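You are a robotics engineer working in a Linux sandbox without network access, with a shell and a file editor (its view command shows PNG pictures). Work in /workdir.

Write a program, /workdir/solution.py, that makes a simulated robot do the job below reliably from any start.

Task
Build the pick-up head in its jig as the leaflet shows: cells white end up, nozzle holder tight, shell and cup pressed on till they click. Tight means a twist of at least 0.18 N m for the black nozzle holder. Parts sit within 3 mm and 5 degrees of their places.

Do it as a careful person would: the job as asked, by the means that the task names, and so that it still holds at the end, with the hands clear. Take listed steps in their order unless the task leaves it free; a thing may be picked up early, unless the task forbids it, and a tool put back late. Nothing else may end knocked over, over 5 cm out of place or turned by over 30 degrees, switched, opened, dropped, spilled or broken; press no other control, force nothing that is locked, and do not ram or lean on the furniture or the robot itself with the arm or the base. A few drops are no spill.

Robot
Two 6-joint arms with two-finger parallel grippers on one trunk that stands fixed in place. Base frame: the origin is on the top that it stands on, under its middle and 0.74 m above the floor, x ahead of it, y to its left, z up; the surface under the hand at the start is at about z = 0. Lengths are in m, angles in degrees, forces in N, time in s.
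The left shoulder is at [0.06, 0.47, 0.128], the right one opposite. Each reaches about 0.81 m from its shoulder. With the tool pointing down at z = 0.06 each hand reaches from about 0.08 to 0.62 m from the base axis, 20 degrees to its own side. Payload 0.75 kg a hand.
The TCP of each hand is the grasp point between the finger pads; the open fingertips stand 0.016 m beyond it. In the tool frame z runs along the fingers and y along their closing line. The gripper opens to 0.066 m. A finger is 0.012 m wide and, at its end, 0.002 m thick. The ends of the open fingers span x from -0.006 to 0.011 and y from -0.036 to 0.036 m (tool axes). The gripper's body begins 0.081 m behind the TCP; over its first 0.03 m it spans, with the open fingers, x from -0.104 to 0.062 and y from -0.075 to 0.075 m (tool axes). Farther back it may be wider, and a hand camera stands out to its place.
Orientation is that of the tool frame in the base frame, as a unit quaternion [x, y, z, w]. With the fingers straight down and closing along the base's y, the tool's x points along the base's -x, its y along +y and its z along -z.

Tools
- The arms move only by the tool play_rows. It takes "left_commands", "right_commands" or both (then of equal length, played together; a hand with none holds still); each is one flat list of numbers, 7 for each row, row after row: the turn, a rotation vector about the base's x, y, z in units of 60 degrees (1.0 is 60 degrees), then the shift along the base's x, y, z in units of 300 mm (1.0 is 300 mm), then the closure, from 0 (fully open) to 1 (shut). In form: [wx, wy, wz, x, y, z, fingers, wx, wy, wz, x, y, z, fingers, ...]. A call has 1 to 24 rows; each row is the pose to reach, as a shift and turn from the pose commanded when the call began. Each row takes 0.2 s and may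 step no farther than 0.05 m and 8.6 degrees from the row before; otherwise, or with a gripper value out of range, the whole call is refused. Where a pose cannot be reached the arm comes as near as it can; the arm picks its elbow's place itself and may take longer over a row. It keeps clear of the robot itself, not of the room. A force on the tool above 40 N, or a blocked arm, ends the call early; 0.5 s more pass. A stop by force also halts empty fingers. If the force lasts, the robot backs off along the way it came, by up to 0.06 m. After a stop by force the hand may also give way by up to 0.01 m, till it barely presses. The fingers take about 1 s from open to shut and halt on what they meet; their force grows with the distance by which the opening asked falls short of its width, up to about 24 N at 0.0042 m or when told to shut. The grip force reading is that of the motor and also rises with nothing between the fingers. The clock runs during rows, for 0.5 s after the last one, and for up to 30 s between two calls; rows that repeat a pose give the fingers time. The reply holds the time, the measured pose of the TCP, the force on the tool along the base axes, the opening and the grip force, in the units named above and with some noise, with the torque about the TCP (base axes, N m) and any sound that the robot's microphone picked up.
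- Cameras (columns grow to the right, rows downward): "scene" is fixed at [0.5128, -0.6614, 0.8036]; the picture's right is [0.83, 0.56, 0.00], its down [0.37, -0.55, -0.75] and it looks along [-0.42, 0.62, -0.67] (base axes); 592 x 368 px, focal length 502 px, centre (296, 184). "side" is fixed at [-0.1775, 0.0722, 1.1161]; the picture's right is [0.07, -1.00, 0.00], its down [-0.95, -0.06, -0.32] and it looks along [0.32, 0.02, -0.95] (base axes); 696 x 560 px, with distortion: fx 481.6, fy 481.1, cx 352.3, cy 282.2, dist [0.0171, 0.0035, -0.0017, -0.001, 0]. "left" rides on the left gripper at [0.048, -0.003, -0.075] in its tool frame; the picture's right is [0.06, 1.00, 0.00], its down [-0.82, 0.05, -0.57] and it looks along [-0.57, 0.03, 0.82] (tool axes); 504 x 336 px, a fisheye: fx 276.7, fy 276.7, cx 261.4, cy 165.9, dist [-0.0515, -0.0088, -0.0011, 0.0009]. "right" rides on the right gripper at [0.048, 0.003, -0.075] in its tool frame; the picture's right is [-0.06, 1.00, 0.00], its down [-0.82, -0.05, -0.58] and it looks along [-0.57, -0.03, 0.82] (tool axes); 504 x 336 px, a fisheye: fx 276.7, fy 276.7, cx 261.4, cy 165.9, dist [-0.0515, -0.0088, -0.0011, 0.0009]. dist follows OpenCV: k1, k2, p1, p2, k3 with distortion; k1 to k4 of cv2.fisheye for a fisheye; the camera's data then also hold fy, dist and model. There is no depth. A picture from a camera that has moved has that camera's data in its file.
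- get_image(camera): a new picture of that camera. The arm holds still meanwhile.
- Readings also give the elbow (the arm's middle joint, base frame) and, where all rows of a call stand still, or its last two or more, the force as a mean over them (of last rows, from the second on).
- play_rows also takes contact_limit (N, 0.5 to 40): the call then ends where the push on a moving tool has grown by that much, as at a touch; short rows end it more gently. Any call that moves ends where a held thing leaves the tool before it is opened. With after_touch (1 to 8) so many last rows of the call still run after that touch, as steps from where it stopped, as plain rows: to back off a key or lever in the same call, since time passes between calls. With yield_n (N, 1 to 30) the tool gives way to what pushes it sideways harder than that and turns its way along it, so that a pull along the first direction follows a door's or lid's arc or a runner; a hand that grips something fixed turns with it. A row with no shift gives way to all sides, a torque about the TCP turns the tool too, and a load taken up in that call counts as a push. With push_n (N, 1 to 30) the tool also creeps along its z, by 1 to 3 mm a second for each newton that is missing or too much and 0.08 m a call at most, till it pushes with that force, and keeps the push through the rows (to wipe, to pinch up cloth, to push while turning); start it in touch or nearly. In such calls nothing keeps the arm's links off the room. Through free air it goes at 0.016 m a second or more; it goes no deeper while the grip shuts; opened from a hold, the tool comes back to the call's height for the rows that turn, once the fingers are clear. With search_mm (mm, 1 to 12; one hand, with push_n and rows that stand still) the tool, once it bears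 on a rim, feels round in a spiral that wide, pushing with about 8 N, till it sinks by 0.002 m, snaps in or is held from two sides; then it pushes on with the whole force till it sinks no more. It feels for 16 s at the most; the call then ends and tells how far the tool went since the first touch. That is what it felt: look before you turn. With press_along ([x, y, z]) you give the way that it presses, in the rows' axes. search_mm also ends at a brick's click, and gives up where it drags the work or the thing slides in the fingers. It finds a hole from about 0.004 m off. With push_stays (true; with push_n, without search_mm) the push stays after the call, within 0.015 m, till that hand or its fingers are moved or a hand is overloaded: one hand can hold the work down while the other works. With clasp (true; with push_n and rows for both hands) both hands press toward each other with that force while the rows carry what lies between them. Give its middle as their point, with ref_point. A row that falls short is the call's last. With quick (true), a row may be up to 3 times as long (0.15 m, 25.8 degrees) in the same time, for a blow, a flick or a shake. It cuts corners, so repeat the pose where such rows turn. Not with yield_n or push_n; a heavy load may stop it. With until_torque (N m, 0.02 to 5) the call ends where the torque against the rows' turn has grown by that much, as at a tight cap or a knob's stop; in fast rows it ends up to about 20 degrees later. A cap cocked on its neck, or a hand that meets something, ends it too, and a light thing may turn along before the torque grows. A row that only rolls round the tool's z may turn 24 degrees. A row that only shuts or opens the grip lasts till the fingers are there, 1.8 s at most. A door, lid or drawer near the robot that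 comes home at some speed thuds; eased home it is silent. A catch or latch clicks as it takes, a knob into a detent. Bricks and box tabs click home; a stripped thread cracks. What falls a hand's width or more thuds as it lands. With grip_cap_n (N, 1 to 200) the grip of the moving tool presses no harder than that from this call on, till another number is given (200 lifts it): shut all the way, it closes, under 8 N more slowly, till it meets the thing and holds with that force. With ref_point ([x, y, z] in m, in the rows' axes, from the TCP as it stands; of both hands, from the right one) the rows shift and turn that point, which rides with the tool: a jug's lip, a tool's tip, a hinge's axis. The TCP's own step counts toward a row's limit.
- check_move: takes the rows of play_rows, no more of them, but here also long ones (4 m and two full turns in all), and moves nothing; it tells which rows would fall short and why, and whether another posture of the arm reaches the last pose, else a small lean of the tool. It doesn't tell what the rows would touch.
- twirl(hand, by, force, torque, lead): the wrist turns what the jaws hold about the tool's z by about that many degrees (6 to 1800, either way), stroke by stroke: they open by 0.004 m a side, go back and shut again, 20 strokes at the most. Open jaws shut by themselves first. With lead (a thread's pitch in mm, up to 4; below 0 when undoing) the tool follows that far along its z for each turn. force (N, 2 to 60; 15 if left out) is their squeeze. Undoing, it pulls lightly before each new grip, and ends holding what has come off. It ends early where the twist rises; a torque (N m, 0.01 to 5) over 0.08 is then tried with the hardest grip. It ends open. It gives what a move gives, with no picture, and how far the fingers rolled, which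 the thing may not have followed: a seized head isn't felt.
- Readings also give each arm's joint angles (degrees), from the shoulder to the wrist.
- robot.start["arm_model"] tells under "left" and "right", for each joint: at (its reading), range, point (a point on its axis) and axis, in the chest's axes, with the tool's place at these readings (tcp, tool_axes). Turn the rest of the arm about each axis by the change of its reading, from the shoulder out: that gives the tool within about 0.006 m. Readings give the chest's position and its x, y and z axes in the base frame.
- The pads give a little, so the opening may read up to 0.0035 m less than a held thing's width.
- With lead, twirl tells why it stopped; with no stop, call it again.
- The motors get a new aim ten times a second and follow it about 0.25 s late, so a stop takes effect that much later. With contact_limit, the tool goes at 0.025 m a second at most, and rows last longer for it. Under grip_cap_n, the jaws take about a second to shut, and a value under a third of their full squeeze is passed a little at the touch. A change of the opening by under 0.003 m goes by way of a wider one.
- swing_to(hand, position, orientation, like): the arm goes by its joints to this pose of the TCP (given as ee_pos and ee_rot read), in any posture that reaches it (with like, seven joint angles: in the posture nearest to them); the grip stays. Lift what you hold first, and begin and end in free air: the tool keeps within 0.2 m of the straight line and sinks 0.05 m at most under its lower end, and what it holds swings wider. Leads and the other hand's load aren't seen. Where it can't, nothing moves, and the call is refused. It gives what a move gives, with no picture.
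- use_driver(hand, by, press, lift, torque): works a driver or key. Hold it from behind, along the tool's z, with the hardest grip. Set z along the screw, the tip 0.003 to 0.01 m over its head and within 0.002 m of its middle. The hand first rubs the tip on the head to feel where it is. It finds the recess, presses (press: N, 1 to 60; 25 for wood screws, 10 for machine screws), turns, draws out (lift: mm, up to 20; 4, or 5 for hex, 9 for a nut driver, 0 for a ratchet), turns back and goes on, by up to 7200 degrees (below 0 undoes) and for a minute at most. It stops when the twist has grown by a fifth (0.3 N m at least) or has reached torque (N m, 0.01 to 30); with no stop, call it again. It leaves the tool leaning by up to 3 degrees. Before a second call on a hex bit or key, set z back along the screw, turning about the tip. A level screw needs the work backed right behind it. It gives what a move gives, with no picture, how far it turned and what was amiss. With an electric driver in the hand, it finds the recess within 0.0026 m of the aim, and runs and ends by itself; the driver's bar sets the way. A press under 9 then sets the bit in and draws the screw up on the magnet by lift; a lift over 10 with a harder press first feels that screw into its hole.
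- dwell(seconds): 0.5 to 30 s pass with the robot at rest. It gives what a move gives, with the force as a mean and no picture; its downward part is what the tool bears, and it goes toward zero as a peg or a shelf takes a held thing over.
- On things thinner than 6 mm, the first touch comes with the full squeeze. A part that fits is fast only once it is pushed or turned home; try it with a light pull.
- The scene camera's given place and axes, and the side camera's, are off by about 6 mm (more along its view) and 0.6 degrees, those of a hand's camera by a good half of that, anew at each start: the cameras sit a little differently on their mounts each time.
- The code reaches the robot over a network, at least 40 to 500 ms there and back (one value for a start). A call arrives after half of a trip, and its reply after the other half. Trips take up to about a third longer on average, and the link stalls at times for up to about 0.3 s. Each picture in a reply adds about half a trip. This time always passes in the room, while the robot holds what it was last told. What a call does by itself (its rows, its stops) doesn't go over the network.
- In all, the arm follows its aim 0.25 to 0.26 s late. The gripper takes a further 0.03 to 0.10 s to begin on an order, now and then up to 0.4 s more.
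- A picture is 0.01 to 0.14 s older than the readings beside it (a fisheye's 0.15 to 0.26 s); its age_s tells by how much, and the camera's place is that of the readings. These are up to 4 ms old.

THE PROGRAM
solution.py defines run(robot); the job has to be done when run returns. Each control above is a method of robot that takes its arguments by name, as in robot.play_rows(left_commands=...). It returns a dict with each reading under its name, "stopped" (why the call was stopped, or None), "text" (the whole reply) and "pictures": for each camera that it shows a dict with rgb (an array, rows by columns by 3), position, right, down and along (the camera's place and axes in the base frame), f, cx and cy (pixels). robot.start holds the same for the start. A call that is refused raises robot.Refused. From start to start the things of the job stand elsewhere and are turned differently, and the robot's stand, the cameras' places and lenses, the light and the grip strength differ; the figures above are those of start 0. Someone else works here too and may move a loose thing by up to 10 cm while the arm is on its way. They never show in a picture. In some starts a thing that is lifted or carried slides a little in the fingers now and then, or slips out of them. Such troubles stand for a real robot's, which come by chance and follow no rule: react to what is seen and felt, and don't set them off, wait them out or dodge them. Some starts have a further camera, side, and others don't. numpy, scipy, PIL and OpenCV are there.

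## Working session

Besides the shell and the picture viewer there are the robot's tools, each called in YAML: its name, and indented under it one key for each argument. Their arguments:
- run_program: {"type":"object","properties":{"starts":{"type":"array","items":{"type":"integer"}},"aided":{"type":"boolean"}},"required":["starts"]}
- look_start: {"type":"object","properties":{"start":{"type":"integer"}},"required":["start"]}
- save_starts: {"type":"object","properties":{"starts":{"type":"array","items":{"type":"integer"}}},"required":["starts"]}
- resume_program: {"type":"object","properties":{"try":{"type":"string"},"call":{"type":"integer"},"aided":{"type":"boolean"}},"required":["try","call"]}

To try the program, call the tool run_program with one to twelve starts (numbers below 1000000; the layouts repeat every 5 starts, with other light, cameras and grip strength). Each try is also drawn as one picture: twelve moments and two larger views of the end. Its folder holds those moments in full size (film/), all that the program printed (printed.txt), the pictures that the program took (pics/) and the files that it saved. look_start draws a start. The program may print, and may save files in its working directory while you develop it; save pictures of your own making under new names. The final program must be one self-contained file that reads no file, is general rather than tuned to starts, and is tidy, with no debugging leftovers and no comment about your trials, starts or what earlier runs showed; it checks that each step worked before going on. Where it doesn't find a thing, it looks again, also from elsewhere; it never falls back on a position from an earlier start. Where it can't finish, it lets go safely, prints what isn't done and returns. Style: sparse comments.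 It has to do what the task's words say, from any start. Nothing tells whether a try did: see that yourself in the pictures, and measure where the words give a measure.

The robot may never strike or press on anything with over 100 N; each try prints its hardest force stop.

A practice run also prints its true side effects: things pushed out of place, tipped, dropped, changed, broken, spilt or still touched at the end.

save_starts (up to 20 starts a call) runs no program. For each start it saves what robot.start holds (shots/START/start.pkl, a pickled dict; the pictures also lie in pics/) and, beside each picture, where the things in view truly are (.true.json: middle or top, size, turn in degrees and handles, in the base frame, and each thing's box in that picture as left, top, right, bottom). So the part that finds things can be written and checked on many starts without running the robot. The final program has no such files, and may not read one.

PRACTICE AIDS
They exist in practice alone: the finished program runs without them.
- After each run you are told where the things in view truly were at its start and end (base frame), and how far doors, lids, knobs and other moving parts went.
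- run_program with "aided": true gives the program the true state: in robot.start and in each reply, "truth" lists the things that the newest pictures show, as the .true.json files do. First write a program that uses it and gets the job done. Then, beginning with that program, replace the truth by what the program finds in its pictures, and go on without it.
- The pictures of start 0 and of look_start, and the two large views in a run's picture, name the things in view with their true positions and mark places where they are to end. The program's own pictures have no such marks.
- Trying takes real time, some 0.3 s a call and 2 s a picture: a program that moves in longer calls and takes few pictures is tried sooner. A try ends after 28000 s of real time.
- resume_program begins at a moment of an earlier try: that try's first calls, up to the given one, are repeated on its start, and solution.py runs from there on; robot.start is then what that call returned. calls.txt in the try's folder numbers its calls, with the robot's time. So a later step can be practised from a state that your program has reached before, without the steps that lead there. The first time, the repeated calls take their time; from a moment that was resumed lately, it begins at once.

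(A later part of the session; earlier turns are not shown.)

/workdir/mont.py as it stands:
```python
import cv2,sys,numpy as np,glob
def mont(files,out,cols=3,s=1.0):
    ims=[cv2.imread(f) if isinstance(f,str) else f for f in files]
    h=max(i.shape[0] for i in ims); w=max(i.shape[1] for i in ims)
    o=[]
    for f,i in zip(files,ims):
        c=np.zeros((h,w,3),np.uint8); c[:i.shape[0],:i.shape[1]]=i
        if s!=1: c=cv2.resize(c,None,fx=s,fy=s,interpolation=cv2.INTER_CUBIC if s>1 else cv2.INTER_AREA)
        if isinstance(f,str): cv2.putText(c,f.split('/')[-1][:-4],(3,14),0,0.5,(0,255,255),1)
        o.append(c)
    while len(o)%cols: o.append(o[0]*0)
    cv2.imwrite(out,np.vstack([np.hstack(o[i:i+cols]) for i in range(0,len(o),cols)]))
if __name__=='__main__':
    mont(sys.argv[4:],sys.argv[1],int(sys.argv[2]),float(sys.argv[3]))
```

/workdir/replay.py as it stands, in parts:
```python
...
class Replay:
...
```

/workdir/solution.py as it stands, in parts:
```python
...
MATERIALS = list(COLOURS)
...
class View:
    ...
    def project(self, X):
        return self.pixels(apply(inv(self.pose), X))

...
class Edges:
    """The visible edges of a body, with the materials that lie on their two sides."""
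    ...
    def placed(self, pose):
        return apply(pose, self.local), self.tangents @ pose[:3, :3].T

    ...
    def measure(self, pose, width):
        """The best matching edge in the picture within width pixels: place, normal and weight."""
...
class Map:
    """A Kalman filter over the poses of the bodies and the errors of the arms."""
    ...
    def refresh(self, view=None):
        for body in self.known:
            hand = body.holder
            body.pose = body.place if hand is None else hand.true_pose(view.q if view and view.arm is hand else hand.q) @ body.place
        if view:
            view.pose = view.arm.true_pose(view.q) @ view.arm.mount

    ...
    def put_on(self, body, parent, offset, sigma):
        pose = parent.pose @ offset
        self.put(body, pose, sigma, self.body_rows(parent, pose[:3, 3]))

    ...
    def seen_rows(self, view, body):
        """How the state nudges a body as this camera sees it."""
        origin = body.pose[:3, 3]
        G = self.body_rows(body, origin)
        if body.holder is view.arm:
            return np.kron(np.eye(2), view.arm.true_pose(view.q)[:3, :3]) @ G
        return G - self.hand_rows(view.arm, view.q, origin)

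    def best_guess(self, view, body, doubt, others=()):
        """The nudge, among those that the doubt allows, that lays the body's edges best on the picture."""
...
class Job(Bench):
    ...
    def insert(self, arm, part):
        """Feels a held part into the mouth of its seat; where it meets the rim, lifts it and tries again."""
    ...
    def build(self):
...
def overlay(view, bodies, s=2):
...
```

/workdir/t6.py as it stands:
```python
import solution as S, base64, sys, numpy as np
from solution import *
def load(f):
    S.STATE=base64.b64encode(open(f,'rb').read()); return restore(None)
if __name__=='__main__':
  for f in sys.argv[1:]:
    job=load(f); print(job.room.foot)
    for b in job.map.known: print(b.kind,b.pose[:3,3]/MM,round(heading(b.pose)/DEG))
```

View /workdir/v/a.png

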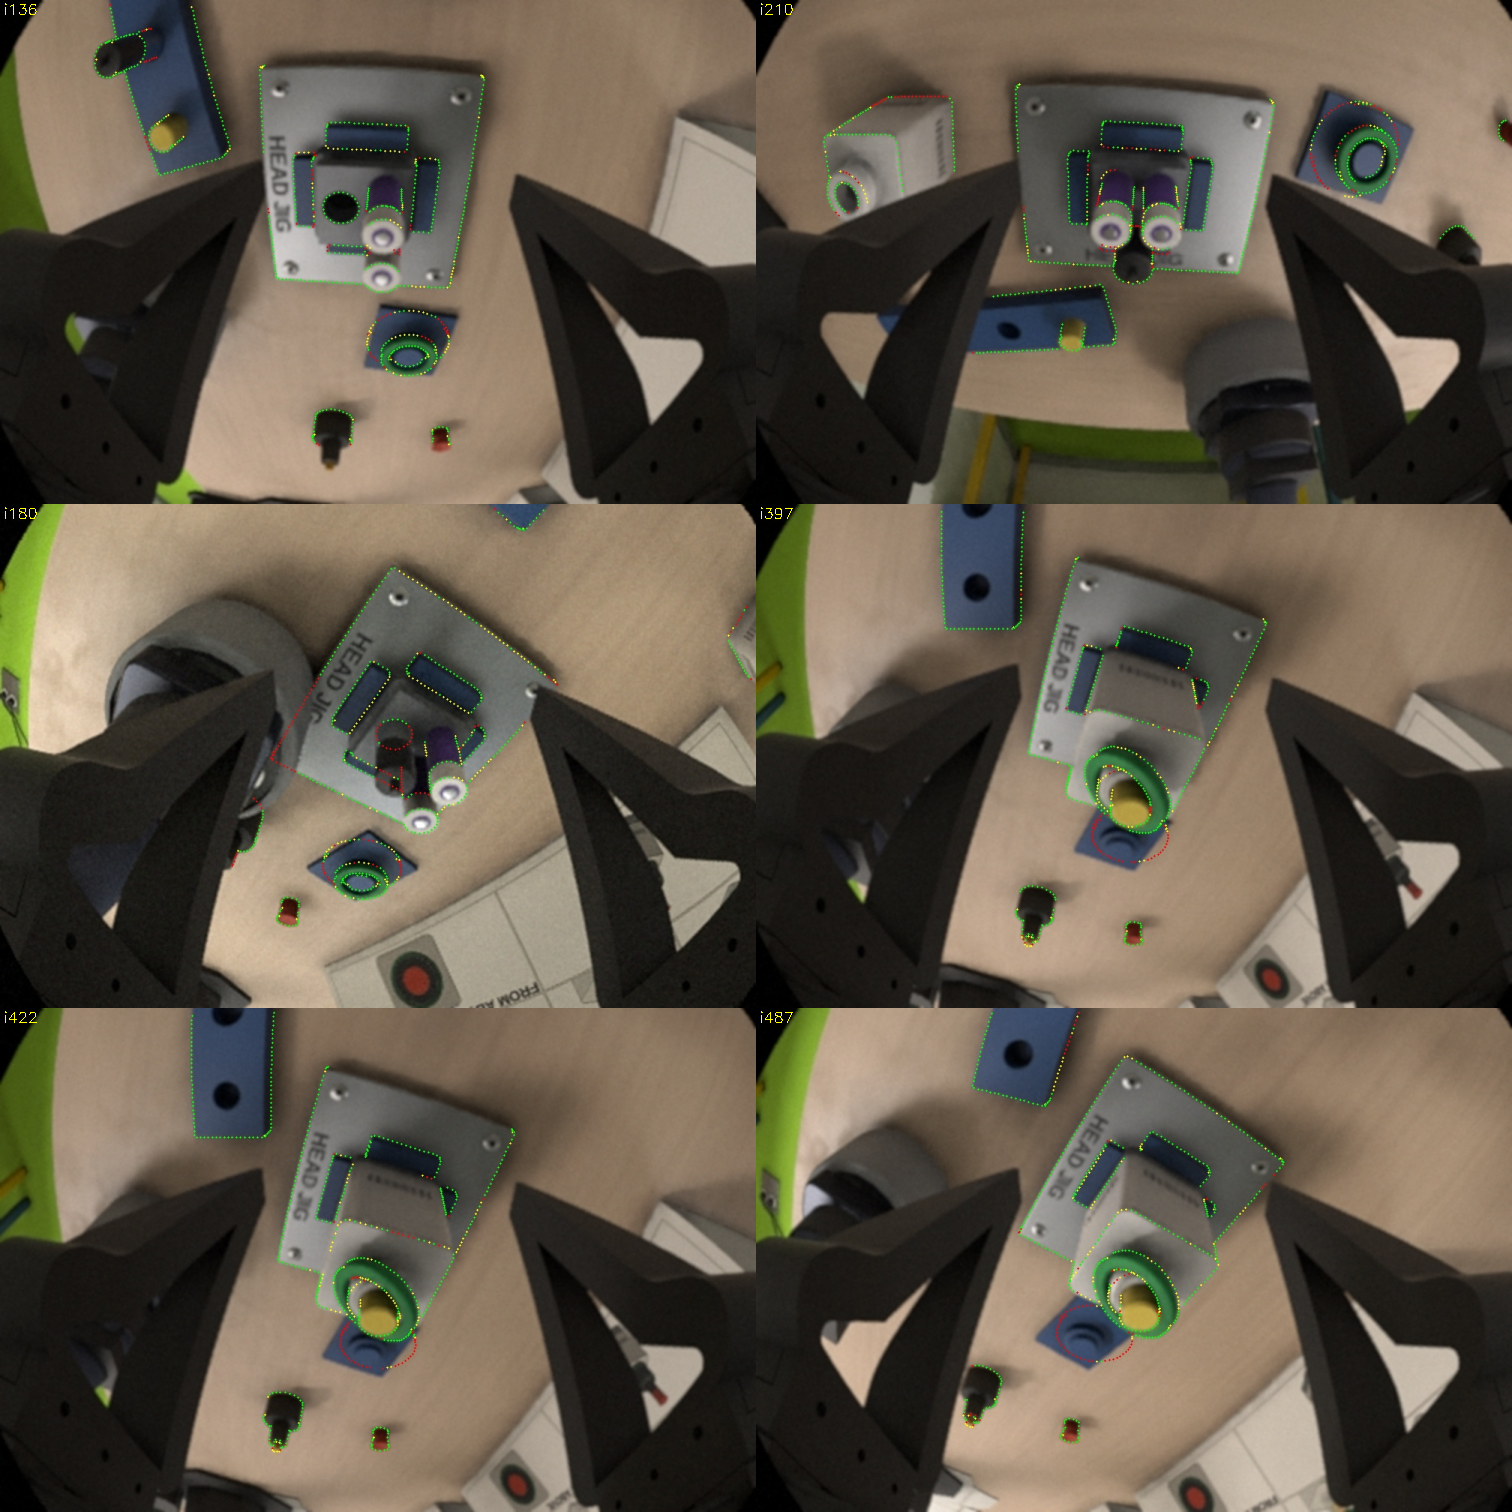

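```bash
cd /workdir && for r in runs/01[7-9]_start0 runs/02[0-3]_start0; do echo == $r; grep -h "^ *\"seal ring\": Grip\|\"seal ring\": Grip" $r/solution.py | cut -c1-120; cat $r/say.txt $r/printed.txt 2>/dev/null | grep -i -A6 "pick seal" | grep -v "sink\|look" | cut -c1-200 | head -4;  cat $r/say.txt $r/printed.txt 2>/dev/null | grep -i " held 0\.\|lifted\|squeeze" | tail -12 | cut -c1-150; done; grep -n "look\|held\|step\|sink" runs/031_start0/say.txt | sed -n '/held 0.0055/,$p' | head -32 | cut -c1-200
```

```text
== runs/017_start0
         "seal ring": Grip(0.036, 0.05, 0.0145, 0.004, 0.02, 8),
pick seal ring left 1.26 lean 0.0 yaw 287.6218900431951
 at grasp [ 0.11  0.06 -0.72 -0.06  0.06 -0.06]
 held 0.0352 7.5 [ 3.22  0.   11.69] [-0.02 -0.  ]
 lifted 0.0225 [-0.83  1.11 13.4   0.7   0.24 -0.06]
 held 0.0132 24.0 [ 1.5   0.   43.09] [ 0.14 -0.  ]
 lifted 0.0132 [ 0.86  1.52 33.06 -0.19 -0.19  0.18]
 held 0.013 23.8 [-7.42 -0.   41.98] [11.79  0.  ]
 lifted 0.013 [-0.53  0.5  31.63 -0.33 -0.03 -0.1 ]
 held 0.0147 24.3 [ 0.46  0.   44.32] [ 0.12 -0.  ]
 lifted 0.0147 [-0.19  0.2  30.69  0.08  0.13  0.24]
 held 0.045 24.4 [ 1.51 -0.   46.53] [0.03 0.  ]
 lifted 0.045 [ 0.62  0.09 44.66  0.2   0.16 -0.04]
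 held 0.0127 24.0 [ 3.   0.  28.9] [ 0.25 -0.  ]
 lifted 0.0127 [-0.55  0.61 23.94  0.4   0.08 -0.24]
 held 0.0352 7.5 [ 3.22  0.   11.69] [-0.02 -0.  ]
 lifted 0.0225 [-0.83  1.11 13.4   0.7   0.24 -0.06]
== runs/018_start0
         "seal ring": Grip(0.036, 0.05, 0.0145, 0.004, 0.02, 8),
== runs/019_start0
         "seal ring": Grip(0.036, 0.05, 0.0145, 0.004, 0.02, 8),
== runs/020_start0
         "seal ring": Grip(0.036, 0.05, 0.0145, 0.004, 0.02, 8),
== runs/021_start0
         "seal ring": Grip(0.036, 0.05, 0.0145, 0.004, 0.02, 8),
== runs/022_start0
         "seal ring": Grip(0.036, 0.05, 0.0145, 0.004, 0.02, 8),
== runs/023_start0
         "seal ring": Grip(0.0045, 0.066, 0.0025, 0.005, 0.025, 200),
pick seal ring left 6.17 lean 11.999999999999986 yaw 287.61494483452725
 held 0.0057 24.3 [ 7.43 15.2  17.73] [-12.19  -0.  ]
 lifted 0.0057 [-0.15  2.71 16.13  0.81  0.02 -0.22]
353: held 0.0055 24.3 [ 5.14 15.2  18.25] [-0.04 -0.  ]
354: look65 c376 [ 0.07  0.09  0.03  0.02 -0.02 -0.01] seal:0.82 jig:0.80 held [ 4.14 14.65 18.5 ] [0.72 0.35]
356: look66 c378 [ 0.85 -0.25  0.28  0.13  0.1  -0.09] seal:0.89 rack:0.94 jig:0.92 shel:0.86 filt:0.85 held [ 4.05 14.62 18.5 ] [1.09 0.19]
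357: look67 c380 [-0.22  0.21 -0.03 -0.01 -0.03  0.02] seal:0.90 rack:0.95 jig:0.89 shel:0.78 filt:0.68 held [ 3.97 14.62 18.58] [1.14 0.11]
358:  sink [-2.22  0.01 10.03 -0.5   0.02 -0.02] [ 0.4 -1.1  2.3]
359:  sink [ 0.45  0.72  4.95 -0.03  0.03  0.01] [ 0.3 -0.7  2.4]
360:  sink [ 0.91  0.48  1.05 -0.03  0.02  0.05] [ 0.8 -1.8  2.5]
361: look68 c383 [-0.11 -0.01 -0.12 -0.04  0.   -0.02] seal:0.92 rack:0.97 jig:0.89 shel:0.92 filt:0.60 held [ 3.96 14.63 18.58] [1.12 0.01]
362:  sink [ 0.8   0.45  8.91 -0.05 -0.06  0.04] [ 0.8 -1.8  2.5]
363:  sink [ 0.53  0.31  3.38  0.05 -0.14  0.18] [-0.3 -1.8  3.6]
364:  sink [ 0.77 -0.62  0.69  0.05 -0.15  0.2 ] [-0.2 -0.5  2.8]
365:  sink [ 0.48 -0.03 -0.62  0.05 -0.15  0.22] [ 0.8 -2.1  2.1]
366:  step [0.5  0.04 3.43] [ 0.8 -2.1  2.1] None | 
367:  step [0.41 0.53 1.82] [ 0.  -1.   2.5] None | 
368:  step [0.33 0.12 0.52] [0.6 0.6 2.3] None | 
369:  step [ 0.33 -0.42 -0.07] [-0.3 -0.2  3.5] None | 
370:  step [ 0.13 -0.53 -0.77] [0.4 0.9 4.2] None | 
371:  step [ 0.04 -0.96 -0.85] [ 0.1 -2.4 10. ] None | 
372: look69 c397 [-0.19  0.5  -0.42 -0.03 -0.1  -0.05] rack:0.95 jig:0.92 shel:0.74 filt:0.64 nozz:0.79 cup:0.96 
376: look70 c399 [ 0.06 -0.38  0.36 -0.02 -0.07  0.17] jig:0.93 shel:0.84 seal:0.78 filt:0.67 cup:1.00 
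377:  sink [ 1.53  0.62 21.42 -0.1  -0.06  0.45] [-1.4  6.2 -2.5]
378:  sink [ 2.19 -3.75 12.04 -0.63 -0.27  0.46] [-0.2 -1.3  2. ]
379:  sink [ 0.17 -1.29  7.76 -0.24 -0.12  0.18] [ 0.8 -1.1  2. ]
380:  sink [-1.21 -1.32  3.26 -0.23 -0.13  0.07] [ 0.  -2.2  2.9]
381:  sink [-0.85 -0.88  1.29 -0.21  0.11  0.  ] [ 0.4 -1.8  2.7]
382:  sink [-0.75 -0.82 -0.75  0.17  0.25  0.  ] [ 0.9 -1.4  1.7]
383:  sink [-0.56 -0.51 -1.09  0.27  0.19 -0.06] [-0.1 -1.6  1.8]
384:  step [-0.56 -0.51 21.37] [-0.1 -1.6  1.8] None | 
385:  step [-0.54  0.96 18.43] [ 0.3 -3.   1.5] None | 
386:  step [-0.31  0.55 18.16] [ 0.1 -0.3  2.2] None | 
387:  step [ 0.13 -0.17 16.79] [-0.7 -0.8  1.5] None | 
388:  step [ 1.07 -0.98 15.2 ] [ 0.1 -1.3  3. ] None | 
```

```bash
cd /workdir && for n in 018 019 020 021 022; do echo == $n; sed -n '/^def run(robot)/,$p' runs/${n}_start0/solution.py | grep -v "^def run\|tap = \|try:\|finally" | cut -c1-220 | head -22; cat runs/${n}_start0/say.txt runs/${n}_start0/printed.txt 2>/dev/null | grep -v "look\|sink" | cut -c1-140 | head -14; done 2>&1 | head -120; ls runs/031_start0/pics | tail -22 | head -12
```

```text
== 018
        job = restore(tap); part = job.ring; shell = job.shell
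        s = seat(shell, 0, 0, 56.1, 12, 8)
        grip = GRIPS[part.kind]
        cost, hold, arm = min((job.plan_grasp(arm, part, s) + (arm,) for arm in job.arms), key=lambda p: p[0])
        arm.closure = 1 - grip.opening / FULL_OPENING
        job.travel(arm, raised(part.pose @ hold, grip.lift + 0.01), stay_up=True); job.look(arm)
        job.travel(arm, raised(part.pose @ hold, grip.lift)); job.look(arm)
        for _ in range(3):
            miss = arm.come_down(raised(part.pose @ hold, 0.001), 0.01); say('at', miss / U6)
            if np.linalg.norm(miss[:3] * [1, 1, 0.7]) < 1.3 * MM: break
        job.look(arm)
        arm.grip(0.034); say('grip', arm.opening, arm.reply['left_grip_force'], tail(arm.reply))
        job.take_hold(arm, part); job.look(arm)
        arm.play([arm.aim] * 10); say('wait', arm.opening, arm.reply['left_grip_force'], tail(arm.reply))
        arm.glide(raised(arm.pose, 0.03), 0.004); say('lift', arm.opening, arm.reply['left_grip_force'], tail(arm.reply))
        job.look(arm); say(truth('ring'))
        arm.play([arm.aim] * 10); say('wait', arm.opening, arm.reply['left_grip_force'], tail(arm.reply))
        job.look(arm); say(truth('ring'))
        say(job.insert(arm, part, s)); say(arm.opening)
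        job.look(arm); say(truth('ring'))
        job.release(arm, part, s)
at [-0.23  1.99 -0.7  -0.1  -0.1   0.03]
at [-0.04  1.47 -4.37  0.31 -0.11  0.03]
at [-0.72 -1.72  0.78 -0.07  0.17 -0.11]
grip 0.0352 9.2 None | 
wait 0.0352 9.0 None | 
Traceback (most recent call last):
  File "solution.py", line 1316, in run
    arm.glide(raised(arm.pose, 0.03), 0.004); say('lift', arm.opening, arm.reply['left_grip_force'], tail(arm.reply))
    ~~~~~~~~~^^^^^^^^^^^^^^^^^^^^^^^^^^^^^^^
  File "solution.py", line 490, in glide
== 019
        job = restore(tap); part = job.ring; shell = job.shell
        s = seat(shell, 0, 0, 56.1, 12, 8)
        grip = GRIPS[part.kind]
        cost, hold, arm = min((job.plan_grasp(arm, part, s) + (arm,) for arm in job.arms), key=lambda p: p[0])
        def st(t): say(t, arm.reply['t'], arm.opening, arm.reply['left_grip_force'], arm.pose[:3, 3] / MM, arm.force, tail(arm.reply))
        arm.closure = 1 - grip.opening / FULL_OPENING
        job.travel(arm, raised(part.pose @ hold, grip.lift + 0.01), stay_up=True); job.look(arm)
        job.travel(arm, raised(part.pose @ hold, grip.lift)); job.look(arm)
        for _ in range(4):
            miss = arm.come_down(raised(part.pose @ hold, -0.001), 0.01); say('at', miss / U6)
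            if np.linalg.norm(miss[:3] * [1, 1, 0.7]) < 1.3 * MM: break
        job.look(arm)
        arm.grip(0.029); st('grip')
        for k in range(14):
            arm.play([raised(arm.aim, 0.002)]); st('up')
            if k % 2: arm.picture(); say(truth('ring'))
        for k in range(4):
            arm.play([arm.aim] * 10); st('wait')
        arm.picture(); say(truth('ring'))
at [-0.07  2.03 -0.74  0.19  0.    0.12]
at [ 0.04  1.01 -3.06  0.34  0.02 -0.2 ]
at [ 0.78 -1.46 -0.15 -0.13 -0.05  0.1 ]
at [ 0.63  0.44 -0.95  0.28 -0.06  0.03]
grip 317.7 0.0348 23.4 [178.67 -29.37  22.48] [-0.4  1.6  2.3] None | 
up 318.6 0.0348 23.2 [178.44 -28.58  22.75] [0.  1.5 1.2] None | 
up 319.5 0.0348 23.5 [178.32 -28.08  22.51] [-0.1 -1.7  0.4] None | 
[([0.171, -0.021, 0.015], 0)]
up 320.6 0.0348 23.1 [178.1  -27.19  22.48] [-1.1  0.9 -0.8] None | 
up 321.5 0.0348 23.9 [177.87 -26.3   22.85] [-0.6  0.4 -2.3] None | 
[([0.171, -0.02, 0.015], 1)]
up 322.6 0.0348 23.8 [177.63 -25.8   22.79] [-1.2  0.6 -1.7] None | 
up 323.5 0.0348 23.1 [177.5  -25.21  23.97] [-1.2  3.2 -3. ] None | 
[([0.17, -0.018, 0.016], 1)]
== 020
        job = restore(tap); part = job.ring; shell = job.shell
        s = seat(shell, 0, 0, 56.1, 14, 8)
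        GRIPS[part.kind] = grip = Grip(0.006, 0.066, 0.0165, 0.0047, 0.02, 200)
        cost, hold, arm = min((job.plan_grasp(arm, part, s) + (arm,) for arm in job.arms), key=lambda p: p[0])
        say(cost, arm.name, heading(part.pose @ hold) / DEG + 180)
        hold = hold @ frame([0, -0.0148, 0])
        def st(t): say(t, arm.reply['t'], arm.opening, arm.reply['left_grip_force'], arm.pose[:3, 3] / MM, arm.force, tail(arm.reply))
        arm.closure = 0
        wide = hold @ frame([0, 0.004, 0.001])
        job.travel(arm, raised(part.pose @ wide, grip.lift + 0.01), stay_up=True); job.look(arm)
        job.travel(arm, raised(part.pose @ wide, grip.lift)); job.look(arm)
        for _ in range(4):
            miss = arm.come_down(part.pose @ wide, 0.01); say('at', miss / U6)
            if np.linalg.norm(miss[:3]) < 2.3 * MM: break
        job.look(arm)
        arm.grip(0.042); st('push')
        part.place = frame(arm.pose[:3, 1] * -0.0076) @ part.place; job.map.loosen(part, 2, 1)
        job.look(arm); say(truth('ring'), truth('rest'))
        arm.glide(raised(arm.pose, 0.025), 0.008)
        arm.closure = 1 - 0.011 / FULL_OPENING
        arm.come_down(raised(part.pose @ hold, 0.013), 0.008); job.look(arm)
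        for _ in range(4):
12.291710315984876 left 287.6288370963829
at [-0.03  2.29 -2.03 -0.12 -0.02  0.06]
at [-0.02  1.23 -2.41  0.46 -0.    0.08]
at [ 0.01 -0.75  0.06  0.13 -0.04 -0.1 ]
push 316.1 0.042 0.1 [168.47 -33.5   24.74] [ 0.5 -1.   1.2] None | 
[([0.164, -0.025, 0.015], 0)] [([0.166, -0.025, 0.008], 0)]
hover [-1.48  2.08 -7.75  0.56  0.41  0.21]
hover [ 0.56 -0.22 -2.   -0.07  0.03 -0.36]
  step [ 0.78 -0.26  8.94] [ 1.6 -6.8  1.8] None | 
  step [ 0.78 -0.17  8.54] [ 0.  -4.2  1.7] None | 
  step [ 0.28 -0.6   6.67] [ 1.2 -4.5  1.4] None | 
  step [-0.94 -0.91  6.07] [ 0.7 -5.3  1.6] None | 
  step [-0.94 -0.63  4.57] [ 0.6 -4.7  2.3] None | 
  step [-0.95 -0.14  3.36] [ 1.6 -5.2  0.9] None | 
== 021
        job = restore(tap); part = job.ring; shell = job.shell
        s = seat(shell, 0, 0, 56.1, 14, 8)
        GRIPS[part.kind] = grip = Grip(0.027, 0.05, 0.0115, 0.003, 0.025, 200)
        cost, hold, arm = min((job.plan_grasp(arm, part, s) + (arm,) for arm in job.arms), key=lambda p: p[0])
        def st(t): say(t, arm.reply['t'], arm.opening, arm.reply['left_grip_force'], arm.pose[:3, 3] / MM, arm.force, tail(arm.reply))
        arm.closure = 1 - grip.opening / FULL_OPENING
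        job.travel(arm, raised(part.pose @ hold, grip.lift + 0.01), stay_up=True); job.look(arm)
        job.travel(arm, raised(part.pose @ hold, grip.lift)); job.look(arm)
        arm.sink(raised(part.pose @ hold, 0.012)); job.look(arm)
        arm.sink(part.pose @ hold); job.look(arm)
        checkpoint(job, 'grip')
        arm.grip(0.026, 200); st('grip'); job.take_hold(arm, part)
425_left.json
425_left.png
428_left.json
428_left.png
442_left.json
442_left.png
444_left.json
444_left.png
469_left.json
469_left.png
471_left.json
471_left.png
```

```bash
cd /workdir && cat t9.py; cat replay.py; cat runs/031_start1/calls.txt | sed -n '176,184p'; sed -n '392,400p' runs/031_start0/calls.txt; head -4 runs/031_start0/calls.txt
```

```text
import sys,pickle,base64,cv2
import solution as S
from solution import *
from t6 import load
from mont import mont
S.say=lambda *a: print(*a)
run='runs/024_start0'
job=load(run+'/state_released.pkl'); s0,L=pickle.load(open(run+'/log.pkl','rb'))
arm=job.arms[0]; ims=[]
for i in range(47,92):
    n,k,o=L[i]
    if n=='play_rows': arm.read(o); continue
    if i+1 not in (68,70,88,90): continue
    v=View(o['pictures']['left']); v.arm,v.q,v.opening=arm,arm.q,arm.opening
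    job.map.forget(job.ring); job.map.observe(v)
    job.map.put_on(job.ring,job.shell,frame(UP*0.0561),spread(0.3,0.3,0.1,0.1)); job.map.refresh(v)
    print(i+1,job.map.track(v,job.ring),gap(job.ring.pose,job.shell.pose)/U6, gap(job.shell.pose,job.jig.pose)/U6)
    u=v.project(job.ring.middle).astype(int)
    im=overlay(v,job.map.known,6)[max(0,u[1]-55)*6:(u[1]+55)*6,(u[0]-62)*6:(u[0]+62)*6]
    ims.append(cv2.convertScaleAbs(im,alpha=1.3))
mont(ims,'v/a.png',2,1)
import pickle,sys
class Replay:
    class Refused(Exception): pass
    class End(Exception): pass
    def __init__(s,run): s.start,s.log=pickle.load(open(f'runs/{run}/log.pkl','rb')); s.i=0
    def __getattr__(s,name):
        def call(**k):
            if s.i>=len(s.log): raise Replay.End
            n,_,out=s.log[s.i]; s.i+=1
            assert n==name,(n,name,s.i)
            return out
        return call
176 292.3 s play_rows
177 294.5 s play_rows
178 296.4 s play_rows
179 300.0 s play_rows
180 300.3 s get_image
181 305.9 s play_rows
182 308.7 s play_rows
183 309.0 s get_image
184 314.2 s play_rows
392 551.8 s play_rows
393 553.1 s play_rows
394 554.9 s play_rows
395 556.8 s play_rows
396 558.6 s play_rows
397 558.8 s get_image
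398 561.4 s play_rows
399 561.7 s get_image
400 563.7 s play_rows
1 0.9 s swing_to
2 1.9 s swing_to
3 2.9 s play_rows
4 5.2 s play_rows
```

```bash
cd /workdir && mkdir -p tmp && cat > t10.py <<'EOF'
import sys,os,pickle
sys.path.insert(0,'/workdir')
import solution as S
from solution import *
from replay import Replay
from t6 import load
run,ck,c0=sys.argv[1],sys.argv[2],int(sys.argv[3])
R=Replay(run); R.i=c0
job=load(f'runs/{run}/state_{ck}.pkl')
for a in job.arms: a.robot=R
os.chdir('tmp')
def choose(self, view, body, parent, guesses):
    for place,sigma in guesses:
        self.put_on(body,parent,place,sigma); self.refresh(view)
        G=self.seen_rows(view,body); D=G@self.P@G.T
        d,score=self.best_guess(view,body,D)
        E=Edges(view,body,self.known); t,n,m=E.measure(body.pose,2); r=abs(((t-view.project(E.placed(body.pose)[0]))*n).sum(1))
        print(score,len(E),((m>0)&(r<1)).mean())
        if place is guesses[0][0]:
            for pair in set(zip(E.inner,E.outer)):
                k=(E.inner==pair[0])&(E.outer==pair[1]); print('  ',MATERIALS[pair[0]],MATERIALS[pair[1]],k.sum(),((m>0)&(r<1))[k].mean())
            u=view.project(body.middle).astype(int)
            cv2.imwrite('/workdir/v/a.png',cv2.convertScaleAbs(overlay(view,self.known,8)[max(0,u[1]-55)*8:(u[1]+55)*8,(u[0]-62)*8:(u[0]+62)*8],alpha=1.8))
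    sys.exit()
Map.choose=choose
job.build()
EOF
cat t6.py | head -20; python3 t10.py 031_start1 2 134
```

```text
import solution as S, base64, sys, numpy as np
from solution import *
def load(f):
    S.STATE=base64.b64encode(open(f,'rb').read()); return restore(None)
if __name__=='__main__':
  for f in sys.argv[1:]:
    job=load(f); print(job.room.foot)
    for b in job.map.known: print(b.kind,b.pose[:3,3]/MM,round(heading(b.pose)/DEG))
0.21414126589856863 64 0.390625
   black steel 12 0.75
   grey black 2 0.5
   black blue 5 0.6
   purple black 8 0.125
   black purple 8 0.375
   black mirror 17 0.11764705882352941
   grey mirror 4 0.0
   black grey 8 0.75
0.17204666891376824 67 0.3283582089552239
0.11363152039614431 71 0.2112676056338028
0.11103045454540701 74 0.20270270270270271
0.1271109130709275 90 0.34444444444444444
```

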